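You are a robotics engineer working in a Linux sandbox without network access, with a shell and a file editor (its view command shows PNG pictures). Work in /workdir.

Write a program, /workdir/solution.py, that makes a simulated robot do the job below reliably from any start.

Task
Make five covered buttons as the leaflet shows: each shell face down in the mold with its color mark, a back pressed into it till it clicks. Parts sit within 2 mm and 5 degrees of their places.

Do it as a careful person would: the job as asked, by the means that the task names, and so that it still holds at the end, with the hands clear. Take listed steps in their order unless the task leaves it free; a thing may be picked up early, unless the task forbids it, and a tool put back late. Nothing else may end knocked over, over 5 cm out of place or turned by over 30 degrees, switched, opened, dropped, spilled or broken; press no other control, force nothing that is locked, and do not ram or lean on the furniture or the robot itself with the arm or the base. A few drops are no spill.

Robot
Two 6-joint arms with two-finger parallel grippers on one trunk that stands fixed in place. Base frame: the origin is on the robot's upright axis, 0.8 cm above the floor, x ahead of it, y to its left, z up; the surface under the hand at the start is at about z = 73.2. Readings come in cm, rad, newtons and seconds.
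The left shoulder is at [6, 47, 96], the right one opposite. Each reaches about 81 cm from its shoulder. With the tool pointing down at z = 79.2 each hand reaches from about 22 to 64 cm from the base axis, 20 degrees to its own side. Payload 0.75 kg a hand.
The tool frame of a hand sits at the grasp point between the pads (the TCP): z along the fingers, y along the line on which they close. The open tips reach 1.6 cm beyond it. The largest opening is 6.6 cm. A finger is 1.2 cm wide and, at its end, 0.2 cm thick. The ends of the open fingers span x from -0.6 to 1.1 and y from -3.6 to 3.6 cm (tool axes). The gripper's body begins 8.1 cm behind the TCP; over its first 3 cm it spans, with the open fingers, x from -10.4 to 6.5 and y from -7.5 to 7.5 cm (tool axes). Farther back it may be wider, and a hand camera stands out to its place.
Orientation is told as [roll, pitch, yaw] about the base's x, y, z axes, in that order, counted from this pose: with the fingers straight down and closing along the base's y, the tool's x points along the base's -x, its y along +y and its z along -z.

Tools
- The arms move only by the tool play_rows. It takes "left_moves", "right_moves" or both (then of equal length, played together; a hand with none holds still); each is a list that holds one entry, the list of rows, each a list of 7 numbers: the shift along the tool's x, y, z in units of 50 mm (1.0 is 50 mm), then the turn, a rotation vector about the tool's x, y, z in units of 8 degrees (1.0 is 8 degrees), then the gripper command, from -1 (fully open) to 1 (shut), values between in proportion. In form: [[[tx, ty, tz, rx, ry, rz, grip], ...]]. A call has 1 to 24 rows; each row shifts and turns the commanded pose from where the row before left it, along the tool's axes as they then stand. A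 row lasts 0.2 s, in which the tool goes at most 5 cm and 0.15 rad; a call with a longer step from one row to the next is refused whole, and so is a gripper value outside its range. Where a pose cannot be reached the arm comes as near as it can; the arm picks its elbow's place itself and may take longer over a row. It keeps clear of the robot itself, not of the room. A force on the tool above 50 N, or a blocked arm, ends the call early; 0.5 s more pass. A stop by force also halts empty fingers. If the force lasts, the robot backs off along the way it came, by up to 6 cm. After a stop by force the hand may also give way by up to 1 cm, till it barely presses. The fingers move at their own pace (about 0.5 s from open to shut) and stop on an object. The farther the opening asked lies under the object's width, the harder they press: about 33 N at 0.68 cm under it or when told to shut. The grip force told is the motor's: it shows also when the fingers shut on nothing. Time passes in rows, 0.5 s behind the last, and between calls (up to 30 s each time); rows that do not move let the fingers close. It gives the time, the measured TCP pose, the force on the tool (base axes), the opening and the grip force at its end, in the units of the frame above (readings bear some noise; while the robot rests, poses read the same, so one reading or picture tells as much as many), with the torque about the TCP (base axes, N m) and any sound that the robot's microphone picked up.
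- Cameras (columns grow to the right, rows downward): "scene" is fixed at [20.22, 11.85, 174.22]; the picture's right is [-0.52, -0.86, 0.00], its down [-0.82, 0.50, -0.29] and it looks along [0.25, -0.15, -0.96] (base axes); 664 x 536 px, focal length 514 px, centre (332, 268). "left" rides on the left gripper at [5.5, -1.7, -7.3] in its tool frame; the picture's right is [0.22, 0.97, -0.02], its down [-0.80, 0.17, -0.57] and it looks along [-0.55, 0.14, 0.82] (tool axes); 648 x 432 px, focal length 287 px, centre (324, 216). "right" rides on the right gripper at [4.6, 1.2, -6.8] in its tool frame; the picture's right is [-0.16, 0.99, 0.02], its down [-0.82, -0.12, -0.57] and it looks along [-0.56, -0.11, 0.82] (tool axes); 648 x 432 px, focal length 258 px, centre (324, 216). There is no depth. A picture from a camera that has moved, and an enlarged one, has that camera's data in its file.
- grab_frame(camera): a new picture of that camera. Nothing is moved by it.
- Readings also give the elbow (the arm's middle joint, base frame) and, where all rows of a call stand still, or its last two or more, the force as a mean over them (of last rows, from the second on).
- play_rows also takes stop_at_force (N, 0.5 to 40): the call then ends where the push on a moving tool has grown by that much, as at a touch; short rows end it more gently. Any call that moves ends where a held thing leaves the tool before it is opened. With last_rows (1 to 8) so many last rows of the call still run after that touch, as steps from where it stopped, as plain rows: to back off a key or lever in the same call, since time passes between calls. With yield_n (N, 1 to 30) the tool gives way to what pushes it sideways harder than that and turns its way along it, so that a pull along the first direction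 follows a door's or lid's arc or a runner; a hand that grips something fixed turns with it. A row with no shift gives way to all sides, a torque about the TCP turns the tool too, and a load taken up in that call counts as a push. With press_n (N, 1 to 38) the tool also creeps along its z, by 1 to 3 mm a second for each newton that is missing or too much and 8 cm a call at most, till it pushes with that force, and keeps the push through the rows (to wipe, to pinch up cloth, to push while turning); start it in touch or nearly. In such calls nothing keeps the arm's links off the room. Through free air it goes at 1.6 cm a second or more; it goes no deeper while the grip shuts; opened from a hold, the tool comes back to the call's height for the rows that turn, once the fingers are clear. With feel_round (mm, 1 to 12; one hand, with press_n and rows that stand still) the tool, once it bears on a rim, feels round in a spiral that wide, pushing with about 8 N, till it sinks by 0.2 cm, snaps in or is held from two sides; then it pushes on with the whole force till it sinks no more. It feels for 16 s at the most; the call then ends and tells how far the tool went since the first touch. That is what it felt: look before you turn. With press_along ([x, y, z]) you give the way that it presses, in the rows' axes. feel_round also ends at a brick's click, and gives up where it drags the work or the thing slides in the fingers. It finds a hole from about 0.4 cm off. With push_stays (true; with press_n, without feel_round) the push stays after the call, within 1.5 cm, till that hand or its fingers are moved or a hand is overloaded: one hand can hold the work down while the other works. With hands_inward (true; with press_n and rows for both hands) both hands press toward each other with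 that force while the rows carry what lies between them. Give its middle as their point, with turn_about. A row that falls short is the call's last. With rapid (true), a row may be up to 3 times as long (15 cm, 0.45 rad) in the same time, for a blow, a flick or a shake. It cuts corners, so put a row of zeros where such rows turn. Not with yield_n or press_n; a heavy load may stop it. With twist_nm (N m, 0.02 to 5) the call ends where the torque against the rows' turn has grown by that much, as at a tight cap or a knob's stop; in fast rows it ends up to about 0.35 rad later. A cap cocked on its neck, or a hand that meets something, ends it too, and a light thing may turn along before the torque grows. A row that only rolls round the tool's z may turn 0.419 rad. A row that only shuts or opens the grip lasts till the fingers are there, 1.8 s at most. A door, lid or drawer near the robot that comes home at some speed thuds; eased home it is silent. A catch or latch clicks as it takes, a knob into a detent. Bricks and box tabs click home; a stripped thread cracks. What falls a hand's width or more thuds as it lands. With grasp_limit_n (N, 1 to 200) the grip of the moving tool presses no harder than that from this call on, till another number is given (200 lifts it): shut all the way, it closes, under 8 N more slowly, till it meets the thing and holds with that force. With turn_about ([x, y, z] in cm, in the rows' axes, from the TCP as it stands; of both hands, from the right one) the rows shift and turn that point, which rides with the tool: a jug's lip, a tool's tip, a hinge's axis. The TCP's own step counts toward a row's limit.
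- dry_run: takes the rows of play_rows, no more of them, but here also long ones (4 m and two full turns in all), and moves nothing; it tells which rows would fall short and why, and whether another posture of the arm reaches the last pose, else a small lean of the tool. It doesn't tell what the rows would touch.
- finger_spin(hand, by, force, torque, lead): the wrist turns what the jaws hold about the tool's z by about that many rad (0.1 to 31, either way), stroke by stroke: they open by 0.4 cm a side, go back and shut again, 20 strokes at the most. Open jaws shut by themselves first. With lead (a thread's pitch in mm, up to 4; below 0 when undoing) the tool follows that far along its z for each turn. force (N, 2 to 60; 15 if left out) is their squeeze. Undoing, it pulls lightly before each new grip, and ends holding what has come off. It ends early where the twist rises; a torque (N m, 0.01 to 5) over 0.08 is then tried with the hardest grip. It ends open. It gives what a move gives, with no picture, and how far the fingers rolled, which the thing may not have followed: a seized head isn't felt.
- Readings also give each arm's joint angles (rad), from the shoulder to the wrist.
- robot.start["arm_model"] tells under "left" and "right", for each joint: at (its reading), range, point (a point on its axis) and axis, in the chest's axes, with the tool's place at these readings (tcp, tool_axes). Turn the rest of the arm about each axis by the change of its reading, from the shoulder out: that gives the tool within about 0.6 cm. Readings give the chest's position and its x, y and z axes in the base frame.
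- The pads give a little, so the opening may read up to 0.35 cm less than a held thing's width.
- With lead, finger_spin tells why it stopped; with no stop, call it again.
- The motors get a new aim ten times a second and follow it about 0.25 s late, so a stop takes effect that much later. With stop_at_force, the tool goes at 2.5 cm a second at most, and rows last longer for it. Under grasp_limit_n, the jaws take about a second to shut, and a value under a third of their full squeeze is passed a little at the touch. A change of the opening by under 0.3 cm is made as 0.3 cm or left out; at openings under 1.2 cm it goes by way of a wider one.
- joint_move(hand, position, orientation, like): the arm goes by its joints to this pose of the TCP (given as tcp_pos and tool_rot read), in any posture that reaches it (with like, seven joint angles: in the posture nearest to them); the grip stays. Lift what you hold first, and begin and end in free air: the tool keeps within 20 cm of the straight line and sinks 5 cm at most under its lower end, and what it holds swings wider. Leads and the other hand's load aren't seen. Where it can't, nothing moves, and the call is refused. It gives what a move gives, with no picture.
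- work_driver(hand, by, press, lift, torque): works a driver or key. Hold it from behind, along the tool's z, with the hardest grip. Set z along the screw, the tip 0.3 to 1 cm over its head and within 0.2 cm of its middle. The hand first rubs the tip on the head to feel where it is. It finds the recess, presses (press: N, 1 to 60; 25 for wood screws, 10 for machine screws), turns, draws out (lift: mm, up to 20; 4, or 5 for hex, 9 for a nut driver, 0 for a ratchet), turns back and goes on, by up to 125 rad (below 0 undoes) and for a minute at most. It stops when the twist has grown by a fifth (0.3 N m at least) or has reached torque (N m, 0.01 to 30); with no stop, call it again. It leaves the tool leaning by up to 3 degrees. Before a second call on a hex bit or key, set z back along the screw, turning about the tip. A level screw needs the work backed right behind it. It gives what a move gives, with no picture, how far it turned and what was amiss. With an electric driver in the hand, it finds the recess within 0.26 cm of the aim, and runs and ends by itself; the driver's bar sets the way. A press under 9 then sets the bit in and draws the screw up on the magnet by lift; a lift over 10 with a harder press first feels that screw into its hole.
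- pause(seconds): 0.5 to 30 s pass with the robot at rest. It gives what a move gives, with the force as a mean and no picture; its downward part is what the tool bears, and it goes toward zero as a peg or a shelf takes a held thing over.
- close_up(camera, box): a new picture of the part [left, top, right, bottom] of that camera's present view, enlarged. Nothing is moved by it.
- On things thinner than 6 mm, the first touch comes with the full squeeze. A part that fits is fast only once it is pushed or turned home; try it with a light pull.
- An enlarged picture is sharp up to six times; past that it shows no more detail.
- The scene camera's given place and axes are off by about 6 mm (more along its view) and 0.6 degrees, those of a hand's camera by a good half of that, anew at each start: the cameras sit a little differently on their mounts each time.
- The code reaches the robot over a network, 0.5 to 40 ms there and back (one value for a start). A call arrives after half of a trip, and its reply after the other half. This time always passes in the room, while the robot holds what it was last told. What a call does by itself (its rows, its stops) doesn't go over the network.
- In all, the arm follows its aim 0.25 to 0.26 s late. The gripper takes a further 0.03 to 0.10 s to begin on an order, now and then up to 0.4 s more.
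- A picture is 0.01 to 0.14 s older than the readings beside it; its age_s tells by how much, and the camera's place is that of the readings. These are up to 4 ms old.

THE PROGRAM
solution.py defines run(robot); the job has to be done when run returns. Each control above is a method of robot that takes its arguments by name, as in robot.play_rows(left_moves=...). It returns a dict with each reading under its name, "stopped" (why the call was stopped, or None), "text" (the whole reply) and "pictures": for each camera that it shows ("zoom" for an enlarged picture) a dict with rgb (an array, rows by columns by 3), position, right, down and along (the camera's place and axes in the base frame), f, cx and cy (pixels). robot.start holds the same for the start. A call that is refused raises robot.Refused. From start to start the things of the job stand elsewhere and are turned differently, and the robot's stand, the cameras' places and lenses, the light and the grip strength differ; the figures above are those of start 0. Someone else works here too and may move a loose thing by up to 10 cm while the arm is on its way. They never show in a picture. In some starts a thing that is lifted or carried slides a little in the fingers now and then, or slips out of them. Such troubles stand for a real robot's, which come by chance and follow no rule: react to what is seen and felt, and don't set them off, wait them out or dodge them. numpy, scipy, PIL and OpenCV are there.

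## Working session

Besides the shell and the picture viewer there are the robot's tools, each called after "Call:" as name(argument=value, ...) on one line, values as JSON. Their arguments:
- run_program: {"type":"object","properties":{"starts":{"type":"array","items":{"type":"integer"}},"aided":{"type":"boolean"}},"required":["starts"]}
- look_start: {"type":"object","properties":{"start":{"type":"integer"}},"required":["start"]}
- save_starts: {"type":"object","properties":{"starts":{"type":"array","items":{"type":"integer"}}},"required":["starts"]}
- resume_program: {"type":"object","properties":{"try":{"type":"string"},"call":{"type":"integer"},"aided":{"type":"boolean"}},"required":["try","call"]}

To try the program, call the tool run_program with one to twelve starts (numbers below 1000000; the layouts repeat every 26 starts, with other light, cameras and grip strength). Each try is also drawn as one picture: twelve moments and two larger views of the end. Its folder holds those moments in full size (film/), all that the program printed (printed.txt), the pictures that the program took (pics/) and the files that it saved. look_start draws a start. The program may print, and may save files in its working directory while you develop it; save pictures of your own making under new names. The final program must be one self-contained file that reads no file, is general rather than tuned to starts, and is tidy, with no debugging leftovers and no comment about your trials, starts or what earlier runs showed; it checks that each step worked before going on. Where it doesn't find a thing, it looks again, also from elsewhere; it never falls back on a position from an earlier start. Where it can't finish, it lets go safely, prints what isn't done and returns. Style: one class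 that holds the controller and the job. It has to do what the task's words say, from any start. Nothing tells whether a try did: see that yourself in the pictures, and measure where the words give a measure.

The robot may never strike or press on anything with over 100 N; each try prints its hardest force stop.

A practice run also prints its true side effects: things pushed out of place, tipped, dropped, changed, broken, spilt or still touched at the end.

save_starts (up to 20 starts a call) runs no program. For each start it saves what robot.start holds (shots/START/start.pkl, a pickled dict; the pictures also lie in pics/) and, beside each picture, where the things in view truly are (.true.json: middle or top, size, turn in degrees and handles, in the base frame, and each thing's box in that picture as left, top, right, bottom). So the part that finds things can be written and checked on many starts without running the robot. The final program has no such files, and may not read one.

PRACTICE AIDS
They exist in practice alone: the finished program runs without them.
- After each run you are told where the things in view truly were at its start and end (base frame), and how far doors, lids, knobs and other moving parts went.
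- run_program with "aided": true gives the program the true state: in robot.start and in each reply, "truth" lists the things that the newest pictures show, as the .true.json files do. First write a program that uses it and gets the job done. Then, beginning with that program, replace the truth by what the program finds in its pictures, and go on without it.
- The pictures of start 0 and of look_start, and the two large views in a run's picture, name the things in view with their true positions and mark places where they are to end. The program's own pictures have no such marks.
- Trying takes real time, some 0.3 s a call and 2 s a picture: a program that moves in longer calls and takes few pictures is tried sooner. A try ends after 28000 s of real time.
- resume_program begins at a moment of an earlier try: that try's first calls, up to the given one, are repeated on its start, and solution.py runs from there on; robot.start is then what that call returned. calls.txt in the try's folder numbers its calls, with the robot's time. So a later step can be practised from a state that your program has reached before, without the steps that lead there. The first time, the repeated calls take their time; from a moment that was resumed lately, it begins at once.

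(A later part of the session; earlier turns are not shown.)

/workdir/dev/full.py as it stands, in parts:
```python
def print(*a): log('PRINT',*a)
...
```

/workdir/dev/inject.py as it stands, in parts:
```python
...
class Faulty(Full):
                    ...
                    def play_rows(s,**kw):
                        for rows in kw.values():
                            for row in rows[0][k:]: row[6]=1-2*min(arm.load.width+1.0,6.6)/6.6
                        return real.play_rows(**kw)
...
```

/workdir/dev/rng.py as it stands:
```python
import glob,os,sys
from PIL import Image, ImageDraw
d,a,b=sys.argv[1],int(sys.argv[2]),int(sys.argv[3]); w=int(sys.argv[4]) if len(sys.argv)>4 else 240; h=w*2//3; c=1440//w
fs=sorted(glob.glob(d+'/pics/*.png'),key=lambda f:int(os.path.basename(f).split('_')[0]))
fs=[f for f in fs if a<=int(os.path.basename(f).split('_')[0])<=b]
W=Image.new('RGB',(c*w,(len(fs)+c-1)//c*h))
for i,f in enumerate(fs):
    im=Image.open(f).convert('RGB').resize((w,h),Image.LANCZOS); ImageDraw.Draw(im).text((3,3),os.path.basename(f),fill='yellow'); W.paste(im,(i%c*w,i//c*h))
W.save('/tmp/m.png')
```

Call:
run_program(starts=[275,281,249,255,85,99], aided=true)

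```text
start 275: the program ran to its end; ended at 801 s after 765 calls; force stops 1, the hardest at 135 N; side effects: none; picture: runs/063_start275/film.png
truly, at the start (base frame, cm): mold block middle [55.4, 4.1, 74.9], turned -86.0 degrees; button shell middle [59.1, 32.8, 75.7], turned -86.0 degrees; button shell middle [50.9, 24.1, 75.7], turned -86.0 degrees; button shell middle [68.0, 28.7, 75.7], turned -86.0 degrees; button shell middle [50.5, 32.9, 75.7], turned -91.0 degrees; button shell middle [59.7, 24.8, 75.7], turned -86.0 degrees; small button back middle [48.5, -14.4, 74.1], turned 166.0 degrees; medium button back middle [54.3, -29.4, 75.1], turned 178.0 degrees; large button back middle [66.0, -30.2, 75.1], turned 56.0 degrees; medium button back middle [55.8, -16.0, 75.1], turned -76.0 degrees; small button back middle [53.4, -25.6, 75.1], turned 134.0 degrees; backs board middle [63.9, -21.2, 74.0], turned -86.0 degrees; shell board middle [58.8, 31.0, 74.4], turned -86.0 degrees
truly, at the end (base frame, cm): mold block middle [49.4, 5.0, 74.9], turned -115.0 degrees; button shell middle [54.4, 14.1, 76.1], turned -131.0 degrees; button shell middle [52.5, 9.9, 76.1], turned -126.0 degrees; button shell middle [50.1, 4.6, 76.1], turned -105.0 degrees; button shell middle [47.6, -0.7, 76.1], turned -170.0 degrees; button shell middle [63.3, -16.8, 75.7], turned 67.0 degrees; small button back middle [54.4, 14.1, 76.9], turned -114.0 degrees; medium button back middle [47.6, -0.7, 76.9], turned -114.0 degrees; large button back middle [50.1, 4.6, 76.9], turned 65.0 degrees; medium button back middle [52.5, 9.9, 76.9], turned -114.0 degrees; small button back middle [62.8, -16.7, 75.1], turned -100.0 degrees; shell board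 middle [58.8, 31.0, 74.4], turned -86.0 degrees; folded yellow t-shirt middle [55.1, 59.8, 76.6], turned -84.0 degrees; folded yellow t-shirt middle [56.0, 60.3, 74.5], turned -87.0 degrees; backs board middle [63.9, -21.2, 74.0], turned -86.0 degrees

start 281: the program ran to its end; ended at 648 s after 674 calls; force stops 0; side effects: none; picture: runs/063_start281/film.png
truly, at the start (base frame, cm): mold block middle [55.6, -3.3, 76.3], turned -82.0 degrees; button shell middle [57.4, 25.5, 77.0], turned -82.0 degrees; button shell middle [50.8, 16.3, 77.0], turned -82.0 degrees; button shell middle [65.5, 21.7, 77.0], turned -82.0 degrees; button shell middle [49.6, 24.4, 77.0], turned -82.0 degrees; button shell middle [58.6, 17.4, 77.0], turned -82.0 degrees; small button back middle [55.8, -28.5, 76.4], turned -106.0 degrees; medium button back middle [72.7, -36.9, 76.4], turned 29.0 degrees; large button back middle [55.6, -36.1, 76.4], turned -67.0 degrees; medium button back middle [65.0, -38.6, 76.4], turned -81.0 degrees; small button back middle [56.0, -20.1, 76.4], turned 94.0 degrees; folded yellow t-shirt middle [51.7, 52.2, 78.0], turned -81.0 degrees; folded yellow t-shirt middle [52.7, 52.7, 75.9], turned -83.0 degrees
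truly, at the end (base frame, cm): mold block middle [55.6, -3.3, 76.3], turned -82.0 degrees; button shell middle [54.9, 7.3, 77.5], turned -87.0 degrees; button shell middle [55.5, 2.6, 77.5], turned -52.0 degrees; button shell middle [56.3, -3.2, 77.5], turned -61.0 degrees; button shell middle [57.2, -9.1, 77.5], turned -157.0 degrees; button shell middle [57.8, -13.7, 77.5], turned -120.0 degrees; small button back middle [57.8, -13.7, 78.3], turned -82.0 degrees; medium button back middle [57.2, -9.1, 78.3], turned 97.0 degrees; large button back middle [56.3, -3.2, 78.3], turned -83.0 degrees; medium button back middle [55.5, 2.6, 78.3], turned -81.0 degrees; small button back middle [54.9, 7.3, 78.3], turned 99.0 degrees; folded yellow t-shirt middle [51.7, 52.2, 78.0], turned -81.0 degrees; folded yellow t-shirt middle [52.7, 52.7, 75.9], turned -83.0 degrees; shell board middle [57.3, 23.7, 75.7], turned -82.0 degrees; backs board middle [66.0, -29.4, 75.4], turned -88.0 degrees

start 249: the program ran to its end; ended at 917 s after 933 calls; force stops 0; side effects: none; picture: runs/063_start249/film.png
truly, at the start (base frame, cm): mold block middle [55.4, 4.1, 74.9], turned -86.0 degrees; button shell middle [59.1, 32.8, 75.7], turned -86.0 degrees; button shell middle [50.9, 24.1, 75.7], turned -86.0 degrees; button shell middle [68.0, 28.7, 75.7], turned -86.0 degrees; button shell middle [50.5, 32.9, 75.7], turned -91.0 degrees; button shell middle [59.7, 24.8, 75.7], turned -86.0 degrees; small button back middle [48.5, -14.4, 74.1], turned 166.0 degrees; medium button back middle [54.3, -29.4, 75.1], turned 178.0 degrees; large button back middle [66.0, -30.2, 75.1], turned 56.0 degrees; medium button back middle [55.8, -16.0, 75.1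], turned -76.0 degrees; small button back middle [53.4, -25.6, 75.1], turned 134.0 degrees; shell board middle [58.8, 31.0, 74.4], turned -86.0 degrees
truly, at the end (base frame, cm): mold block middle [55.4, 4.1, 74.9], turned -86.0 degrees; button shell middle [55.4, 14.6, 76.1], turned -95.0 degrees; button shell middle [55.7, 10.0, 76.1], turned -85.0 degrees; button shell middle [56.1, 4.2, 76.1], turned -111.0 degrees; button shell middle [56.6, -1.5, 76.1], turned 124.0 degrees; button shell middle [57.0, -6.2, 76.1], turned 175.0 degrees; small button back middle [55.4, 14.6, 76.9], turned -85.0 degrees; medium button back middle [56.6, -1.5, 76.9], turned 96.0 degrees; large button back middle [56.1, 4.2, 76.9], turned 95.0 degrees; medium button back middle [55.7, 10.0, 76.9], turned -85.0 degrees; small button back middle [57.0, -6.2, 76.9], turned 95.0 degrees; shell board middle [58.8, 31.0, 74.4], turned -86.0 degrees; folded yellow t-shirt middle [55.1, 59.8, 76.6], turned -84.0 degrees; folded yellow t-shirt middle [56.0, 60.3, 74.5], turned -87.0 degrees; backs board middle [63.9, -21.2, 74.0], turned -86.0 degrees

start 255: the program ran to its end; ended at 673 s after 706 calls; force stops 0; side effects: none; picture: runs/063_start255/film.png
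truly, at the start (base frame, cm): mold block middle [55.6, -3.3, 76.3], turned -82.0 degrees; button shell middle [57.4, 25.5, 77.0], turned -82.0 degrees; button shell middle [50.8, 16.3, 77.0], turned -82.0 degrees; button shell middle [65.5, 21.7, 77.0], turned -82.0 degrees; button shell middle [49.6, 24.4, 77.0], turned -82.0 degrees; button shell middle [58.6, 17.4, 77.0], turned -82.0 degrees; small button back middle [55.8, -28.5, 76.4], turned -106.0 degrees; medium button back middle [72.7, -36.9, 76.4], turned 29.0 degrees; large button back middle [55.6, -36.1, 76.4], turned -67.0 degrees; medium button back middle [65.0, -38.6, 76.4], turned -81.0 degrees; small button back middle [56.0, -20.1, 76.4], turned 94.0 degrees; folded yellow t-shirt middle [51.7, 52.2, 78.0], turned -81.0 degrees; folded yellow t-shirt middle [52.7, 52.7, 75.9], turned -83.0 degrees; backs board middle [66.1, -29.3, 75.4], turned -88.0 degrees
truly, at the end (base frame, cm): mold block middle [55.6, -3.3, 76.3], turned -82.0 degrees; button shell middle [54.9, 7.3, 77.5], turned -96.0 degrees; button shell middle [55.6, 2.5, 77.5], turned -51.0 degrees; button shell middle [56.4, -3.2, 77.5], turned -50.0 degrees; button shell middle [57.1, -9.1, 77.5], turned -127.0 degrees; button shell middle [57.8, -13.7, 77.5], turned -145.0 degrees; small button back middle [57.8, -13.7, 78.3], turned -81.0 degrees; medium button back middle [57.1, -9.1, 78.3], turned 97.0 degrees; large button back middle [56.4, -3.2, 78.3], turned 99.0 degrees; medium button back middle [55.6, 2.5, 78.3], turned 99.0 degrees; small button back middle [54.9, 7.3, 78.3], turned 98.0 degrees; folded yellow t-shirt middle [51.7, 52.2, 78.0], turned -81.0 degrees; shell board middle [57.3, 23.7, 75.7],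 turned -82.0 degrees; backs board middle [66.1, -29.3, 75.4], turned -88.0 degrees

start 85: the program ran to its end; ended at 755 s after 768 calls; force stops 0; side effects: none; picture: runs/063_start85/film.png
truly, at the start (base frame, cm): mold block middle [54.1, 0.1, 74.6], turned -88.0 degrees; button shell middle [58.8, 28.7, 75.2], turned -88.0 degrees; button shell middle [50.7, 20.0, 75.2], turned -88.0 degrees; button shell middle [67.0, 24.1, 75.2], turned -88.0 degrees; button shell middle [50.4, 28.3, 75.2], turned -88.0 degrees; button shell middle [59.2, 20.4, 75.2], turned -88.0 degrees; small button back middle [55.9, -33.4, 74.8], turned -138.0 degrees; medium button back middle [74.9, -29.0, 73.8], turned -34.0 degrees; large button back middle [49.7, -35.9, 74.8], turned 167.0 degrees; medium button back middle [48.7, -27.3, 74.6], turned 101.0 degrees; small button back middle [46.7, -19.6, 73.8], turned -159.0 degrees; shell board middle [58.5, 26.8, 73.9], turned -88.0 degrees
truly, at the end (base frame, cm): mold block middle [54.1, 0.1, 74.6], turned -87.0 degrees; button shell middle [54.4, 10.7, 75.8], turned -103.0 degrees; button shell middle [54.6, 5.9, 75.8], turned -120.0 degrees; button shell middle [54.9, 0.2, 75.8], turned -109.0 degrees; button shell middle [55.1, -5.6, 75.8], turned -119.0 degrees; button shell middle [55.3, -10.3, 75.8], turned -151.0 degrees; small button back middle [55.3, -10.3, 76.6], turned -88.0 degrees; medium button back middle [55.1, -5.6, 76.6], turned 92.0 degrees; large button back middle [54.9, 0.2, 76.6], turned -86.0 degrees; medium button back middle [54.6, 5.9, 76.6], turned 92.0 degrees; small button back middle [54.4, 10.7, 76.6], turned -88.0 degrees; shell board middle [58.5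, 26.8, 73.9], turned -88.0 degrees; folded yellow t-shirt middle [55.7, 55.8, 76.3], turned -86.0 degrees; backs board middle [60.8, -26.1, 73.7], turned -88.0 degrees; folded yellow t-shirt middle [56.7, 56.2, 74.2], turned -89.0 degrees

start 99: the program ran to its end; ended at 729 s after 755 calls; force stops 0; side effects: none; picture: runs/063_start99/film.png
truly, at the start (base frame, cm): mold block middle [55.6, -3.3, 76.3], turned -82.0 degrees; button shell middle [57.4, 25.5, 77.0], turned -82.0 degrees; button shell middle [50.8, 16.3, 77.0], turned -82.0 degrees; button shell middle [65.5, 21.7, 77.0], turned -82.0 degrees; button shell middle [49.6, 24.4, 77.0], turned -82.0 degrees; button shell middle [58.6, 17.4, 77.0], turned -82.0 degrees; small button back middle [55.8, -28.5, 76.4], turned -106.0 degrees; medium button back middle [72.7, -36.9, 76.4], turned 29.0 degrees; large button back middle [55.6, -36.1, 76.4], turned -67.0 degrees; medium button back middle [65.0, -38.6, 76.4], turned -81.0 degrees; small button back middle [56.0, -20.1, 76.4], turned 94.0 degrees; folded yellow t-shirt middle [51.7, 52.2, 78.0], turned -81.0 degrees; folded yellow t-shirt middle [52.7, 52.7, 75.9], turned -83.0 degrees
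truly, at the end (base frame, cm): mold block middle [55.6, -3.4, 76.3], turned -82.0 degrees; button shell middle [54.9, 7.2, 77.5], turned -86.0 degrees; button shell middle [55.4, 2.6, 77.5], turned -47.0 degrees; button shell middle [56.4, -3.2, 77.5], turned -65.0 degrees; button shell middle [57.1, -9.1, 77.5], turned -145.0 degrees; button shell middle [57.8, -13.7, 77.5], turned -131.0 degrees; small button back middle [57.8, -13.7, 78.3], turned -84.0 degrees; medium button back middle [57.1, -9.1, 78.3], turned 95.0 degrees; large button back middle [56.4, -3.2, 78.3], turned -80.0 degrees; medium button back middle [55.4, 2.6, 78.3], turned 99.0 degrees; small button back middle [54.9, 7.2, 78.3], turned 99.0 degrees; folded yellow t-shirt middle [51.7, 52.2, 78.0], turned -81.0 degrees; folded yellow t-shirt middle [52.7, 52.7, 75.9], turned -83.0 degrees; shell board middle [57.3, 23.7, 75.7], turned -82.0 degrees; backs board middle [66.1, -29.3, 75.4], turned -88.0 degrees
```

```bash
cd /workdir && cp solution_v056.py solution.py; grep -h TWIST runs/063_*/log.txt | cut -c1-90; grep -n "PRINT\|!! call" runs/063_start275/log.txt | grep -v snap | cut -c1-260
```

```text
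TWIST w0.5 pitch 35: 1.0 -> 7.2 (aim 6.9) tilt 0.0
TWIST w1.2 pitch 40: 1.3 -> 7.5 (aim 6.9) tilt 0.0
TWIST w1.2 pitch 25: 0.0 -> 4.5 (aim 6.9) tilt 0.0
TWIST w0.5 pitch 35: 7.7 -> -0.2 (aim 0.0) tilt 0.0
TWIST w1.2 pitch 40: 7.8 -> 0.2 (aim 0.0) tilt 0.0
TWIST w1.2 pitch 25: 5.6 -> 2.8 (aim 0.0) tilt 0.0
TWIST w0.5 pitch 35: 0.0 -> -7.0 (aim -6.9) tilt 0.0
TWIST w1.2 pitch 40: -0.5 -> -5.7 (aim -6.9) tilt 0.0
TWIST w1.2 pitch 25: 1.6 -> -6.7 (aim -6.9) tilt 0.0
TWIST w0.5 pitch 35: -7.2 -> 1.3 (aim 0.0) tilt 0.0
TWIST w1.2 pitch 40: -6.0 -> -2.0 (aim 0.0) tilt 0.0
TWIST w1.2 pitch 25: -6.8 -> -4.1 (aim 0.0) tilt 0.0
TWIST w1.2 pitch 25: -4.1 -> 0.5 (aim 0.0) tilt 0.0
TWIST w0.5 pitch 35: 1.4 -> 10.2 (aim 8.6) tilt 0.0
TWIST w1.2 pitch 40: -1.9 -> 6.1 (aim 8.6) tilt 0.0
TWIST w1.2 pitch 25: -0.0 -> 9.1 (aim 8.6) tilt 0.0
TWIST w0.5 pitch 35: 9.9 -> 0.7 (aim 0.0) tilt 0.0
TWIST w1.2 pitch 40: 6.4 -> 1.0 (aim 0.0) tilt 0.0
TWIST w1.2 pitch 25: 9.2 -> 0.9 (aim 0.0) tilt 0.0
TWIST w1.2 pitch 35: 0.2 -> 8.2 (aim 6.9) tilt 0.0
TWIST w1.2 pitch 35: 7.9 -> 1.4 (aim 0.0) tilt 0.0
TWIST w1.2 pitch 35: 1.4 -> -6.6 (aim -6.9) tilt 0.0
TWIST w1.2 pitch 35: -6.6 -> -3.0 (aim 0.0) tilt 0.0
TWIST w1.2 pitch 35: -2.9 -> 10.4 (aim 8.6) tilt 0.0
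TWIST w1.2 pitch 35: 10.6 -> 5.0 (aim 0.0) tilt 0.0
TWIST w1.2 pitch 35: 5.0 -> 0.2 (aim 0.0) tilt 0.0
TWIST w0.5 pitch 35: 0.8 -> 5.7 (aim 6.9) tilt 0.0
TWIST w0.5 pitch 35: 5.5 -> -1.2 (aim 0.0) tilt 0.0
TWIST w0.5 pitch 35: -1.1 -> -7.8 (aim -6.9) tilt 0.0
TWIST w0.5 pitch 35: -7.9 -> -1.4 (aim 0.0) tilt 0.0
TWIST w0.5 pitch 35: -1.4 -> 7.5 (aim 8.6) tilt 0.0
TWIST w0.5 pitch 35: 7.5 -> -0.1 (aim 0.0) tilt 0.0
TWIST w1.2 pitch 25: -0.3 -> 6.3 (aim 6.9) tilt 0.0
TWIST w1.2 pitch 25: 6.2 -> -0.1 (aim 0.0) tilt 0.0
TWIST w1.2 pitch 25: 0.1 -> -7.6 (aim -6.9) tilt 0.0
TWIST w1.2 pitch 25: -7.9 -> -1.3 (aim 0.0) tilt 0.0
TWIST w1.2 pitch 25: -1.4 -> 9.4 (aim 8.6) tilt 0.0
TWIST w1.2 pitch 25: 9.2 -> -0.9 (aim 0.0) tilt 0.0
TWIST w0.5 pitch 45: 1.9 -> 8.0 (aim 6.9) tilt 0.0
TWIST w0.5 pitch 45: 7.5 -> 0.6 (aim 0.0) tilt 0.0
TWIST w0.5 pitch 45: 1.1 -> -5.7 (aim -6.9) tilt 0.0
TWIST w0.5 pitch 45: -5.7 -> 1.7 (aim 0.0) tilt 0.0
TWIST w0.5 pitch 45: 1.8 -> 11.2 (aim 8.6) tilt 0.0
TWIST w0.5 pitch 45: 11.6 -> 1.5 (aim 0.0) tilt 0.0
TWIST w0.5 pitch 26: 3.6 -> 1.1 (aim 0.0) tilt 0.0
TWIST w1.2 pitch 30: 0.2 -> 8.2 (aim 6.9) tilt 0.0
TWIST w1.2 pitch 30: 8.6 -> 2.8 (aim 0.0) tilt 0.0
TWIST w1.2 pitch 30: 3.0 -> -4.4 (aim -6.9) tilt 0.0
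TWIST w1.2 pitch 30: -4.0 -> -0.5 (aim 0.0) tilt 0.0
TWIST w1.2 pitch 30: -0.3 -> 10.6 (aim 8.6) tilt 0.0
TWIST w1.2 pitch 30: 10.3 -> 1.1 (aim 0.0) tilt 0.0
193:PRINT Trying again: a small back is not where it was
250:  !! call 286 stopped in row 1 (right hand): the force on the tool passed its limit at 135 N (the readings are from after the stop); the commanded pose is now the measured one ['heard: thud']
258:PRINT Trying again: a small back is not where it was
455:PRINT Giving up: a small back is not where it was
480:PRINT Giving up: a small back is not where it was
507:PRINT Giving up: a small back is not where it was
534:PRINT Giving up: a small back is not where it was
561:PRINT Giving up: a small back is not where it was
586:PRINT Giving up: a small back is not where it was
587:PRINT Not done: a small button has clicked, but was not seen to sit straight in its mold.
```

```bash
cd /workdir && sed -n 190,262p runs/063_start275/log.txt | cut -c1-220; sed -n 274,292p runs/063_start275/calls.txt;  ls runs/063_start275/pics | grep png | sort -n | awk -F_ '$1>=280 && $1<=330' | tr '\n' ' '; cat dev/full.py
```

```text
    rec v216 small back 49 ([ 48.79 -31.91   0.33] yaw 88.4 tilt 36.7 0.28) 
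    rec v219 small back 1 ([ 50.45 -29.16   1.77] yaw 147.8 tilt 0.3 0.00) 
    rec v219 small back 49 ([ 49.52 -31.61   1.71] yaw -4.6 tilt 63.7 0.25) 
PRINT Trying again: a small back is not where it was
scan n=220 t=232 cpu=47 right back
    colour [ 0.01  0.01 -0.02]
    colour [ 0.03  0.02 -0.05]
    colour [ 0.02  0.01 -0.03]
    colour [-0.23  0.19  0.04]
    colour [-0.27  0.21  0.05]
    colour [-0.28  0.22  0.06]
    colour [-0.2   0.17  0.03]
    colour [-0.27  0.21  0.06]
    colour [-0.27  0.21  0.06]
    colour [-0.2   0.17  0.02]
    colour [-0.27  0.22  0.06]
    colour [-0.28  0.22  0.06]
    rec v222 small back 1 ([ 55.24 -11.02   3.81] yaw 152.6 tilt 0.2 0.35) 
    rec v222 small back 49 ([ 55.7  -10.4    2.85] yaw 137.8 tilt 1.3 0.35) 
    rec v223 small back 1 ([ 51.41 -10.68   2.49] yaw -179.8 tilt 1.7 0.17) 
    rec v223 small back 49 ([ 50.49 -10.78   3.03] yaw 32.4 tilt 44.3 0.22) 
    rec v224 small back 1 ([ 58.49 -32.37   1.35] yaw 130.1 tilt 0.3 0.73) true [ 58.34 -31.96] d2.2 yaw 130 tilt 0
    colour [-0.   -0.    0.01]
take n=224 t=232 cpu=54 small back mold-11.2
    route 224 small back mold-11.2 -> plan(right 27.9 w1.2 pitch30 skew0 z0.45 rest=False)
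    rec v228 small back 1 ([ 58.51 -32.47   1.27] yaw -50.3 tilt 0.2 0.80) true [ 58.34 -31.96] d2.2 yaw 130 tilt 0
  look 230 right sure False [-0.   -0.01  0.01] [ 0.04 -0.04 -0.04]
    stays 230 True part 0.51 [-0.03 -0.   -0.01]
    settle 233 3 [ 0.12 -0.02  0.1 ] Fz 3.50
    settle 235 2 [-0.05  0.04  0.02] Fz 3.50
    grip 236 1.10 24.80
press_back n=236 t=254 cpu=58 right mold-11.2
    fit_block 239 (v239) 0.25 -> ([55.66 -0.    2.71] yaw 0.1 tilt 0.0 0.65)
    fit_block 240 (v239 v240) 0.08 -> ([55.66 -0.    2.71] yaw 0.1 tilt 0.0 0.65)
    fit_block 240 (v240) 0.08 -> ([55.67 -0.    2.71] yaw 0.0 tilt 0.0 0.66)
    held 241 True [0.68 0.68 0.69] [ 0.02  0.08 -0.03] [ 1. -1. -0.] [ 55.51 -10.04   6.21] yaw 90.4 tilt 0.9 true [55.27 -9.58] d2.2 yaw 91 tilt 1
    stays 243 True block 0.62 [0.01 0.01 0.01]
    settle 248 5 [ 0.04 -0.06  0.05] Fz -4.30
    settle 251 3 [-0.07 -0.02 -0.09] Fz -4.90
      press 255 [-0.14 -0.11  0.08] [12.2, 11.9, 5.6]
      press 256 [-0.2  -0.15  0.06] [1.4, 0.5, 10.8]
      press 257 [-0.21 -0.17  0.04] [10.9, 10.4, 14.4]
      press 258 [-0.31 -0.2  -0.08] [12.1, 11.7, 16.4]
      press 259 [-0.33 -0.21 -0.1 ] [3.5, 1.5, 19.9]
      press 260 [-0.43 -0.22 -0.18] [-8.9, -9.4, 25.9]
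    fit_block 263 (v263) 0.25 -> ([55.54 -0.1   2.71] yaw -0.3 tilt 0.0 0.64)
    fit_block 264 (v263 v264) 0.08 -> ([55.53 -0.1   2.71] yaw -0.3 tilt 0.0 0.63)
    fit_block 264 (v264) 0.08 -> ([55.52 -0.1   2.71] yaw -0.2 tilt 0.0 0.60)
    held 265 True [0.45 0.37 0.73] [ 0.    0.17 -0.29] [ 7.  0. -0.] [ 55.58 -10.73   5.88] yaw 90.2 tilt 5.8 true [ 55.31 -10.28] d2.2 yaw 91 tilt 5
    stays 267 True block 0.67 [-0.    0.02 -0.  ]
    settle 273 6 [-0.03 -0.03 -0.16] Fz 1.20
    settle 276 3 [ 0.    0.   -0.08] Fz 2.20
      press 277 [ 0.02 -0.01  0.09] [-12.8, -12.4, 8.2]
      press 278 [ 0.04 -0.04  0.08] [8.6, 8.4, 12.3]
      press 279 [ 0.06 -0.04  0.07] [3.5, 2.1, 15.5]
      press 280 [ 0.01 -0.06  0.05] [1.6, 0.0, 19.3]
      press 281 [-0.08 -0.1   0.03] [-13.3, -12.5, 24.0]
  !! call 282 None ['heard: snap']
      press 282 [-0.11 -0.08 -0.14] [15.1, 14.1, 27.7]
      press 283 [-0.15 -0.09 -0.14] [4.3, 2.8, 30.8]
  !! call 286 stopped in row 1 (right hand): the force on the tool passed its limit at 135 N (the readings are from after the stop); the commanded pose is now the measured one ['heard: thud']
    grip 286 2.40 0.00
    rec v290 small back 1 ([ 55.15 -11.19   2.86] yaw 90.1 tilt 0.8 0.19) 
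    rec v290 small back 49 ([ 55.12 -11.     2.89] yaw 80.6 tilt 11.4 0.17) 
    rec v293 small back 1 ([57.79 -9.63  2.91] yaw 89.9 tilt 1.5 0.19) 
    rec v293 small back 49 ([ 54.66 -10.77   4.64] yaw 93.0 tilt 7.4 0.17) 
    rec v296 small back 1 ([57.46 -8.8   2.95] yaw 90.7 tilt 1.0 0.21) 
    rec v296 small back 49 ([ 57.49 -11.16   2.85] yaw 89.5 tilt 5.5 0.20) 
PRINT Trying again: a small back is not where it was
complete n=296 t=312 cpu=70 mold6.2 shell
scan n=297 t=318 cpu=70 right shell
take n=298 t=318 cpu=70 medium shell mold6.2
    route 298 medium shell mold6.2 -> plan(left 1.8 w3.5 pitch20 skew0 z-0.29 rest=False)
274 287.6 s play_rows
275 288.3 s play_rows
276 289.0 s play_rows
277 290.2 s play_rows
278 291.1 s play_rows
279 292.0 s play_rows
280 293.0 s play_rows
281 293.9 s play_rows
282 294.8 s play_rows
283 295.8 s play_rows
284 297.9 s play_rows
285 298.6 s play_rows
286 299.4 s play_rows
287 300.4 s play_rows
288 301.5 s play_rows
289 301.5 s grab_frame
290 301.6 s close_up
291 306.5 s play_rows
292 306.6 s grab_frame
297_right.png 298_zoom.png 299_zoom.png 301_right.png 324_right.png 325_zoom.png 327_right.png 328_zoom.png def print(*a): log('PRINT',*a)
def fmt(x):
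    if isinstance(x,np.ndarray): return show(x) if x.shape==(4,4) else str(x) if x.size<7 else '#'
    if isinstance(x,Record):
        d=vars(x)
        if 'kind' in d: return x.size+' '+x.kind
        if 'side' in d: return x.name
        if 'along' in d: return f'mold{x.along}'
        if 'rgb' in d: return f'v{d.get("n")}'
        if 'before' in d: return f'plan({x.arm.name} {x.cost:.1f} w{x.width:.1f} pitch{np.degrees(np.arcsin(-x.after[2,0])):.0f} skew{np.degrees(norm(gap(x.before,x.after)[3:])):.0f} z{x.after[2,3]:.2f} rest={bool(d.get("rest"))})'
        return '.'
    if callable(x): return ''
    if isinstance(x,(tuple,list)): return '('+' '.join(map(fmt,x))+')' if len(x)<5 else '*'
    return f'{x:.2f}' if isinstance(x,(float,np.floating)) else str(x)
class Full(Logged):
    st=None; steps=[]
    def near(b,part,T):
        c=[t for t in b.robot.truth or [] if 'button '+part.kind in t['name']]
        if not c or T is None: return ''
        t=min(c,key=lambda t:norm(apply(b.base,t['centre'])[:2]-T[:2,3])); return f"true {apply(b.base,t['centre'])[:2]} d{t['size'][0]} yaw {t['yaw']+np.degrees(yaw_of(b.base)):.0f} tilt {t['tilt']}"
    def recognise(b,view,part,T,within,doubt,leans,turns):
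        r=super().recognise(view,part,T,within,doubt,leans,turns)
        if getattr(b,'quiet',None) is not None and part.body is part.shape: b.quiet.append(r[1]); return r
        b.views[view.n].setdefault('rec',[]).append((part.kind,part.size,T,within,doubt,len(leans),r,b.scale))
        log('    rec',fmt(view),fmt(part),len(leans),fmt(r),b.near(part,r[0]) if r[1]>.35 else ''); return r
    def stays(b,arm,shape,T):
        r=super().stays(arm,shape,T); log('    stays',b.robot.n,r,'block' if arm.load else 'part',b.lastfit[1],gap(T,b.lastfit[0])[:3]); return r
    def fit(b,*a):
        b.lastfit=super().fit(*a); return b.lastfit
    def colour(b,*a):
        r=super().colour(*a); log('    colour',r); return r
    def settle(b,arm,hand,*a):
        n=b.robot.n; b.st=[(b.joints(arm),arm.aim,gap(hand,b.hand(arm))[:3],b.true_forward(arm,b.joints(arm))[1][:3])]; b.steps.append((n,a,b.st)); r=super().settle(arm,hand,*a); b.st=None; log('    settle',b.robot.n,b.robot.n-n,gap(hand,b.hand(arm))[:3],'Fz',b.reading[arm.name+'_contact_force'][2]); return r
    def grip(b,arm,*a):
        r=super().grip(arm,*a); log('    grip',b.robot.n,b.width(arm),b.reading[arm.name+'_gripper_force']); return r
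    def measure_load(b,arm,*a):
        b.quiet=[]; r=super().measure_load(arm,*a); g=gap(arm.load.planned,arm.load.held); p=arm.load.part; T=b.hand(arm)@inverse(arm.load.held)
        b.views[b.robot.n]['rec']=[(p.kind,p.size,p.pose,.9,.3,1,(T,max(b.quiet)),b.scale)]
        log('    held',b.robot.n,r,np.array(b.quiet),g[:3],np.round(np.degrees(g[3:])),show(T),b.near(p,T)); b.quiet=None; return r
    def play(b,arm,*a,**k):
        r=super().play(arm,*a,**k)
        if b.st: b.st.append((b.joints(arm),arm.aim))
        if getattr(b,'goal',None) is not None and b.reading[arm.name+'_contact_force'][2]>5: log('      press',b.robot.n,gap(b.goal,b.hand(arm))[:3],b.reading[arm.name+'_contact_force'])
        return r
    def bring_over(b,*a):
        b.goal=None; b.goal=super().bring_over(*a); return b.goal
    def let_go(b,*a):
        b.goal=None; return super().let_go(*a)
    def install(b,arm,mold):
        p=arm.load.part; super().install(arm,mold); log('  SEATED',fmt(p),fmt(mold),show(inverse(b.seat(mold,p.kind))@p.pose))
def wrap(name,pre):
    def f(b,*a,**k):
        if pre: log(f'{name} n={b.robot.n} t={b.reading["t"]:.0f} cpu={time.process_time():.0f}',*map(fmt,a))
        r=getattr(ButtonMaker,name)(b,*a,**k)
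        if not pre: log('   ',name,b.robot.n,*[fmt(x) for x in a if not isinstance(x,np.ndarray)],'->',fmt(r))
        return r
    setattr(Full,name,f)
for n in 'complete take set_down press_back seat_shell scan find_block refind_block straighten review drop_off'.split(): wrap(n,1)
for n in 'route fit_block spot_block calibrate_fingers'.split(): wrap(n,0)
def run(robot):
    b=Full(robot)
    try: b.attempt(b.work); b.finish()
    except Exception: log(traceback.format_exc())
    log('END',f'{b.scale:.4f}',[t['size'] for t in robot.start.get('truth') or [] if t['name']=='mold block'],[(bool(m.shell),bool(m.back)) for m in b.molds]); b.dump(); pickle.dump(b.steps,open('steps.pkl','wb'))
```

```bash
cd /workdir && python3 dev/rng.py runs/063_start275 297 333 480; cat > solution.py <<'EOF'
def run(robot):
    def shot(tag, r):
        print(tag, r["right_gripper_width"], r["right_gripper_force"], r["right_tcp_pos"], r["right_contact_force"], r["stopped"])
        r = robot.close_up(camera="right", box=[240, 90, 390, 190])
        print("   ", [(t["name"], t["centre"], t["yaw"], t["tilt"]) for t in r.get("truth") or [] if "small" in t["name"] or "shell" in t["name"]])
    shot("start", robot.start)
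    for w in (0.7, 1.05, 1.4, 1.8, 2.4):
        r = robot.play_rows(right_moves=[[[0, 0, 0, 0, 0, 0, 1 - 2 * w / 6.6]] * 2])
        shot(w, r)
EOF
```

```text
(no output)
```

View /tmp/m.png

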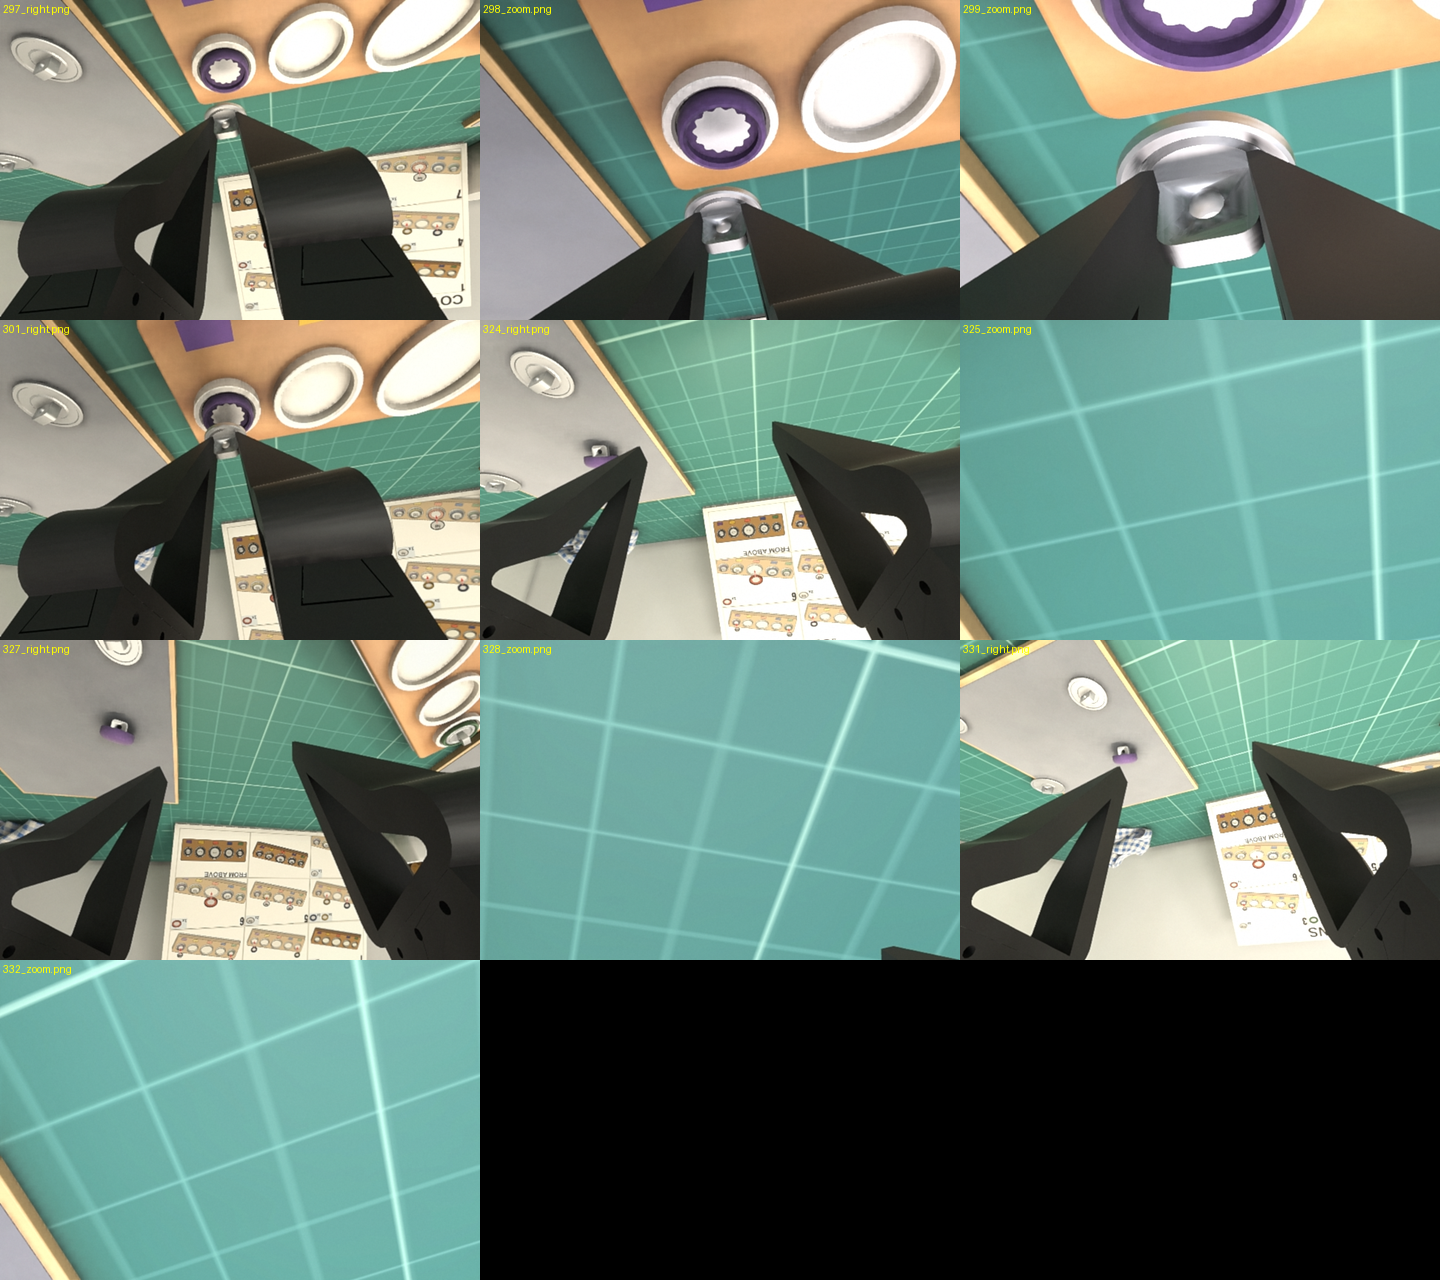

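Call:
resume_program(try="063_start275", call=285, aided=true)

```text
start 275: the program ran to its end; ended at 306 s after 11 calls; force stops 0; side effects: the hand isn't clear of cb shell purple; picture: runs/064_start275/film.png
truly, at the start (base frame, cm): mold block middle [55.4, 4.1, 74.9], turned -86.0 degrees; button shell middle [59.1, 32.8, 75.7], turned -86.0 degrees; button shell middle [50.9, 24.1, 75.7], turned -86.0 degrees; button shell middle [68.0, 28.7, 75.7], turned -86.0 degrees; button shell middle [50.5, 32.9, 75.7], turned -91.0 degrees; button shell middle [59.7, 24.8, 75.7], turned -86.0 degrees; small button back middle [48.5, -14.4, 74.1], turned 166.0 degrees; medium button back middle [54.3, -29.4, 75.1], turned 178.0 degrees; large button back middle [66.0, -30.2, 75.1], turned 56.0 degrees; medium button back middle [55.8, -16.0, 75.1], turned -76.0 degrees; small button back middle [53.4, -25.6, 75.1], turned 134.0 degrees; backs board middle [63.9, -21.2, 74.0], turned -86.0 degrees; shell board middle [58.8, 31.0, 74.4], turned -86.0 degrees
truly, at the end (base frame, cm): mold block middle [55.3, 4.1, 74.9], turned -86.0 degrees; button shell middle [55.3, 14.5, 76.1], turned -105.0 degrees; button shell middle [50.9, 24.1, 75.7], turned -86.0 degrees; button shell middle [68.0, 28.7, 75.7], turned -86.0 degrees; button shell middle [50.5, 32.9, 75.7], turned -91.0 degrees; button shell middle [56.9, -6.3, 76.1], turned -118.0 degrees; small button back middle [55.3, 14.5, 76.9], turned -88.0 degrees; medium button back middle [54.3, -29.4, 75.1], turned 178.0 degrees; large button back middle [66.0, -30.2, 75.1], turned 56.0 degrees; medium button back middle [55.8, -16.0, 75.1], turned -76.0 degrees; small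 button back middle [56.9, -6.3, 76.9], turned 94.0 degrees; backs board middle [63.9, -21.2, 74.0], turned -86.0 degrees; button leaflet middle [89.8, 9.3, 86.1], turned -87.0 degrees; shell board middle [58.8, 31.0, 74.4], turned -86.0 degrees; folded yellow t-shirt middle [55.1, 59.8, 76.6], turned -84.0 degrees; folded yellow t-shirt middle [56.0, 60.3, 74.5], turned -87.0 degrees
], -91.0, 0), ('button shell', [56.9, -6.2, 76.1], -117.0, 4), ('small button back', [55.3, 14.5, 76.9], -88.0, 0), ('small button back', [56.9, -6.2, 76.9], 94.0, 4), ('shell board', [58.8, 31.0, 74.4], -86.0, 0)]
0.7 1.12 15.5 [56.88, -7.01, 78.08] [-5.5, -5.2, -1.2] None
    [('button shell', [55.3, 14.5, 76.1], -105.0, 0), ('button shell', [50.9, 24.1, 75.7], -86.0, 0), ('button shell', [68.0, 28.7, 75.7], -86.0, 0), ('button shell', [50.5, 32.9, 75.7], -91.0, 0), ('button shell', [56.9, -6.2, 76.1], -117.0, 4), ('small button back', [55.3, 14.5, 76.9], -88.0, 0), ('small button back', [56.9, -6.2, 76.9], 94.0, 4), ('shell board', [58.8, 31.0, 74.4], -86.0, 0)]
1.05 1.18 3.7 [56.91, -7.02, 78.18] [2.9, 3.2, -0.1] None
    [('button shell', [55.3, 14.5, 76.1], -105.0, 0), ('button shell', [50.9, 24.1, 75.7], -86.0, 0), ('button shell', [68.0, 28.7, 75.7], -86.0, 0), ('button shell', [50.5, 32.9, 75.7], -91.0, 0), ('button shell', [57.0, -6.2, 76.2], -117.0, 6), ('small button back', [55.3, 14.5, 76.9], -88.0, 0), ('small button back', [56.9, -6.2, 77.0], 94.0, 6), ('shell board', [58.8, 31.0, 74.4], -86.0, 0)]
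1.4 1.38 0.0 [56.96, -6.99, 78.28] [-14.7, -13.1, 0.6] None
    [('button shell', [55.3, 14.5, 76.1], -105.0, 0), ('button shell', [50.9, 24.1, 75.7], -86.0, 0), ('button shell', [68.0, 28.7, 75.7], -86.0, 0), ('button shell', [50.5, 32.9, 75.7], -91.0, 0), ('button shell', [56.9, -6.3, 76.1], -118.0, 0), ('small button back', [55.3, 14.5, 76.9], -88.0, 0), ('small button back', [56.9, -6.3, 76.9], 94.0, 0), ('shell board', [58.8, 31.0, 74.4], -86.0, 0)]
1.8 1.78 0.1 [56.94, -6.99, 78.27] [4.5, 3.8, -1.5] None
    [('button shell', [55.3, 14.5, 76.1], -105.0, 0), ('button shell', [50.9, 24.1, 75.7], -86.0, 0), ('button shell', [68.0, 28.7, 75.7], -86.0, 0), ('button shell', [50.5, 32.9, 75.7], -91.0, 0), ('button shell', [56.9, -6.3, 76.1], -118.0, 0), ('small button back', [55.3, 14.5, 76.9], -88.0, 0), ('small button back', [56.9, -6.3, 76.9], 94.0, 0), ('shell board', [58.8, 31.0, 74.4], -86.0, 0)]
2.4 2.38 0.0 [56.94, -7.0, 78.27] [4.8, 4.4, 0.7] None
    [('button shell', [55.3, 14.5, 76.1], -105.0, 0), ('button shell', [50.9, 24.1, 75.7], -86.0, 0), ('button shell', [68.0, 28.7, 75.7], -86.0, 0), ('button shell', [50.5, 32.9, 75.7], -91.0, 0), ('button shell', [56.9, -6.3, 76.1], -118.0, 0), ('small button back', [55.3, 14.5, 76.9], -88.0, 0), ('small button back', [56.9, -6.3, 76.9], 94.0, 0), ('shell board', [58.8, 31.0, 74.4], -86.0, 0)]
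```

```bash
cd /workdir && cp solution_v056.py solution.py; python3 dev/rng.py runs/064_start275 0 2000 480; head -c 300 runs/064_start275/printed.txt; echo; grep -l "passed its limit\|force on the tool" runs/*/log.txt | tr '\n' ' '; echo; grep -h -B4 -A2 "passed its limit" runs/0[2-6]*/log.txt | cut -c1-170 | head -90
```

```text
start 1.1 25.0 [56.87, -7.01, 78.09] [0.7, -0.4, -2.1] None
    [('button shell', [55.3, 14.5, 76.1], -105.0, 0), ('button shell', [50.9, 24.1, 75.7], -86.0, 0), ('button shell', [68.0, 28.7, 75.7], -86.0, 0), ('button shell', [50.5, 32.9, 75.7], -91.0, 0), ('button shell', [56.9, -6.2, 76.1], -117.
runs/006_start3/log.txt runs/021_start68/log.txt runs/029_start5/log.txt runs/046_start16/log.txt runs/055_start249/log.txt runs/063_start275/log.txt 
      press 817 [0.02 0.08 0.21] [11.2, -11.4, 29.3]
      press 818 [0.   0.09 0.22] [-10.3, 10.7, 27.9]
      press 819 [-0.    0.1   0.21] [-11.3, 11.8, 30.4]
      press 820 [-0.    0.12  0.21] [6.2, -4.5, 34.7]
  !! call 821 stopped in row 2 (left hand): the force on the tool passed its limit at 50 N (the readings are from after the stop); the commanded pose is now the measured 
  !! call 822 None ['stops so far: 1, the hardest at 50 N']
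      press 822 [0.04 0.08 0.21] [10.8, -11.0, 6.4]
--
take n=493 t=637 cpu=257 large back mold0.0
    route 493 large back mold0.0 -> plan(left 1.1 w0.5 pitch5 skew0 z0.28 rest=False)
    rec v499 large back 1 ([27.35 -6.49  0.31] yaw -60.5 tilt 0.2 0.80) true [26.85 -7.12] d4.0 yaw -62 tilt 0
    settle 501 0 [0.02 0.04 0.21] Fz 3.30
  !! call 509 stopped in row 1 (left hand): the force on the tool passed its limit at 50 N (the readings are from after the stop); the commanded pose is now the measured 
    settle 509 8 [ 0.05 -0.18  0.59] Fz 3.50
    grip 510 2.37 0.00
--
      press 470 [ 0.11 -0.02  0.19] [3.2, 2.5, 27.0]
      press 471 [ 0.11 -0.03  0.18] [1.0, 0.9, 31.7]
      press 472 [ 0.12 -0.03  0.18] [6.5, 4.8, 33.7]
      press 473 [ 0.11 -0.03  0.17] [12.1, 9.1, 36.9]
  !! call 474 stopped in row 2 (right hand): the force on the tool passed its limit at 50 N (the readings are from after the stop); the commanded pose is now the measured
    fit_block 477 (v477) 0.25 -> ([53.25  5.1   3.02] yaw -0.1 tilt 0.0 0.59)
    fit_block 478 (v477 v478) 0.08 -> ([53.26  5.1   3.05] yaw -0.1 tilt 0.0 0.60)
--
    held 68 True [0.61 0.61 0.61] [ 0.03  0.09 -0.03] [0. 1. 0.] [55.05 -5.64  5.67] yaw 90.2 tilt 0.6 
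  look 70 right sure False [ 0.   -0.03 -0.01] [0.05 0.02 0.02]
    stays 70 True block 0.50 [ 0.   -0.01  0.  ]
    settle 73 3 [0.03 0.02 0.04] Fz 3.60
  !! call 74 stopped in row 1 (right hand): the force on the tool passed its limit at 66 N (the readings are from after the stop); the commanded pose is now the measured 
    settle 74 1 [ 0.46 -0.18  0.61] Fz -1.90
    fit_block 78 (v78) 0.25 -> ([55.65  0.    2.74] yaw -0.1 tilt 0.0 0.53)
--
      press 281 [-0.08 -0.1   0.03] [-13.3, -12.5, 24.0]
  !! call 282 None ['heard: snap']
      press 282 [-0.11 -0.08 -0.14] [15.1, 14.1, 27.7]
      press 283 [-0.15 -0.09 -0.14] [4.3, 2.8, 30.8]
  !! call 286 stopped in row 1 (right hand): the force on the tool passed its limit at 135 N (the readings are from after the stop); the commanded pose is now the measure
    grip 286 2.40 0.00
    rec v290 small back 1 ([ 55.15 -11.19   2.86] yaw 90.1 tilt 0.8 0.19) 
```

View /tmp/m.png

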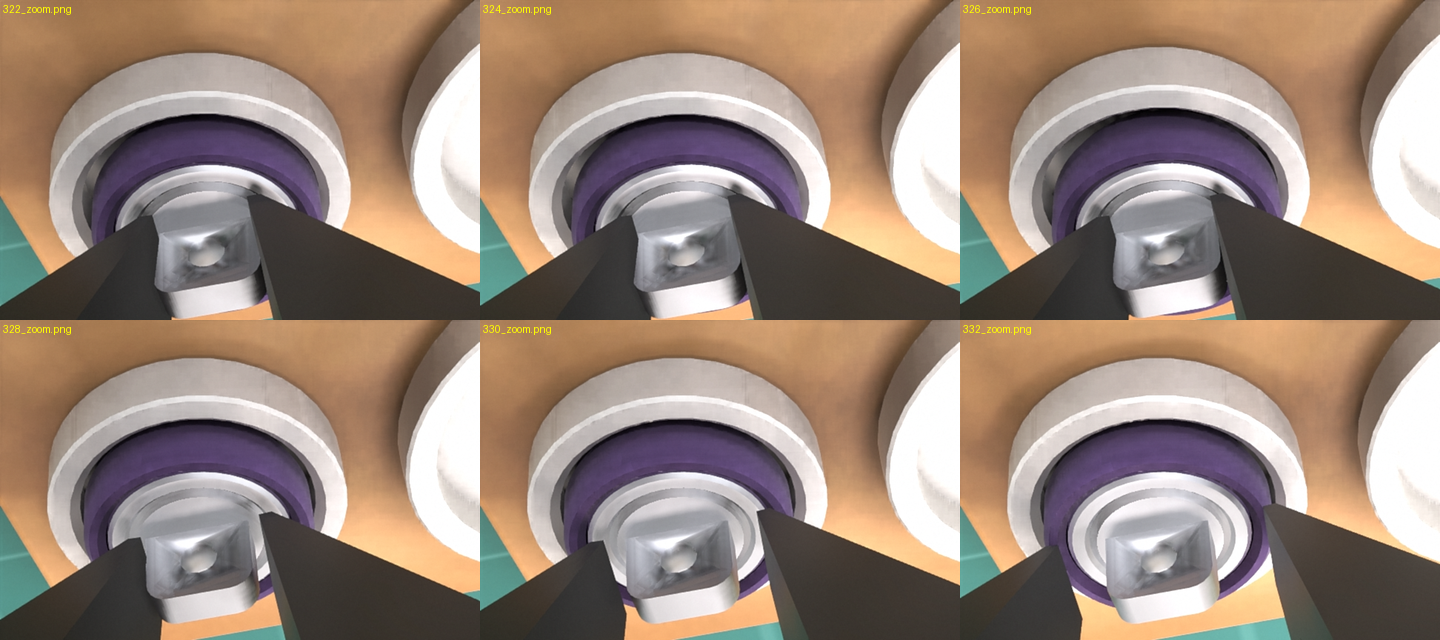

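```bash
cd /workdir && cat > /tmp/open.py <<'EOF'
def run(robot):
    for w in STEPS:
        r = robot.play_rows(right_moves=[[[0, 0, 0, 0, 0, 0, 1 - 2 * w / 6.6]] * 2])
        print(w, r["right_gripper_width"], r["right_tcp_pos"], r["right_contact_force"], r["stopped"])
EOF
(echo "STEPS=(1.7,2.4)"; cat /tmp/open.py) > solution.py
```

```text
(no output)
```

Call:
resume_program(try="063_start275", call=285, aided=true)

```text
start 275: the program ran to its end; ended at 301 s after 2 calls; force stops 0; side effects: the hand isn't clear of cb shell purple; picture: runs/065_start275/film.png
truly, at the start (base frame, cm): mold block middle [55.4, 4.1, 74.9], turned -86.0 degrees; button shell middle [59.1, 32.8, 75.7], turned -86.0 degrees; button shell middle [50.9, 24.1, 75.7], turned -86.0 degrees; button shell middle [68.0, 28.7, 75.7], turned -86.0 degrees; button shell middle [50.5, 32.9, 75.7], turned -91.0 degrees; button shell middle [59.7, 24.8, 75.7], turned -86.0 degrees; small button back middle [48.5, -14.4, 74.1], turned 166.0 degrees; medium button back middle [54.3, -29.4, 75.1], turned 178.0 degrees; large button back middle [66.0, -30.2, 75.1], turned 56.0 degrees; medium button back middle [55.8, -16.0, 75.1], turned -76.0 degrees; small button back middle [53.4, -25.6, 75.1], turned 134.0 degrees; backs board middle [63.9, -21.2, 74.0], turned -86.0 degrees; shell board middle [58.8, 31.0, 74.4], turned -86.0 degrees
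truly, at the end (base frame, cm): mold block middle [55.3, 4.1, 74.9], turned -86.0 degrees; button shell middle [55.3, 14.5, 76.1], turned -105.0 degrees; button shell middle [50.9, 24.1, 75.7], turned -86.0 degrees; button shell middle [68.0, 28.7, 75.7], turned -86.0 degrees; button shell middle [50.5, 32.9, 75.7], turned -91.0 degrees; button shell middle [56.9, -6.3, 76.1], turned -116.0 degrees; small button back middle [55.3, 14.5, 76.9], turned -88.0 degrees; medium button back middle [54.3, -29.4, 75.1], turned 178.0 degrees; large button back middle [66.0, -30.2, 75.1], turned 56.0 degrees; medium button back middle [55.8, -16.0, 75.1], turned -76.0 degrees; small button back middle [56.9, -6.3, 76.9], turned 95.0 degrees; backs board middle [63.9, -21.2, 74.0], turned -86.0 degrees; button leaflet middle [89.8, 9.3, 86.1], turned -87.0 degrees; shell board middle [58.8, 31.0, 74.4], turned -86.0 degrees; folded yellow t-shirt middle [55.1, 59.8, 76.6], turned -84.0 degrees; folded yellow t-shirt middle [56.0, 60.3, 74.5], turned -87.0 degrees
1.7 1.72 [56.9, -6.93, 78.16] [4.0, 2.9, -2.5] None
2.4 2.4 [56.95, -6.95, 78.33] [-13.9, -13.1, 0.8] None
```

```bash
cd /workdir && (echo "STEPS=(2.41,)"; cat /tmp/open.py) > solution.py
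```

```text
(no output)
```

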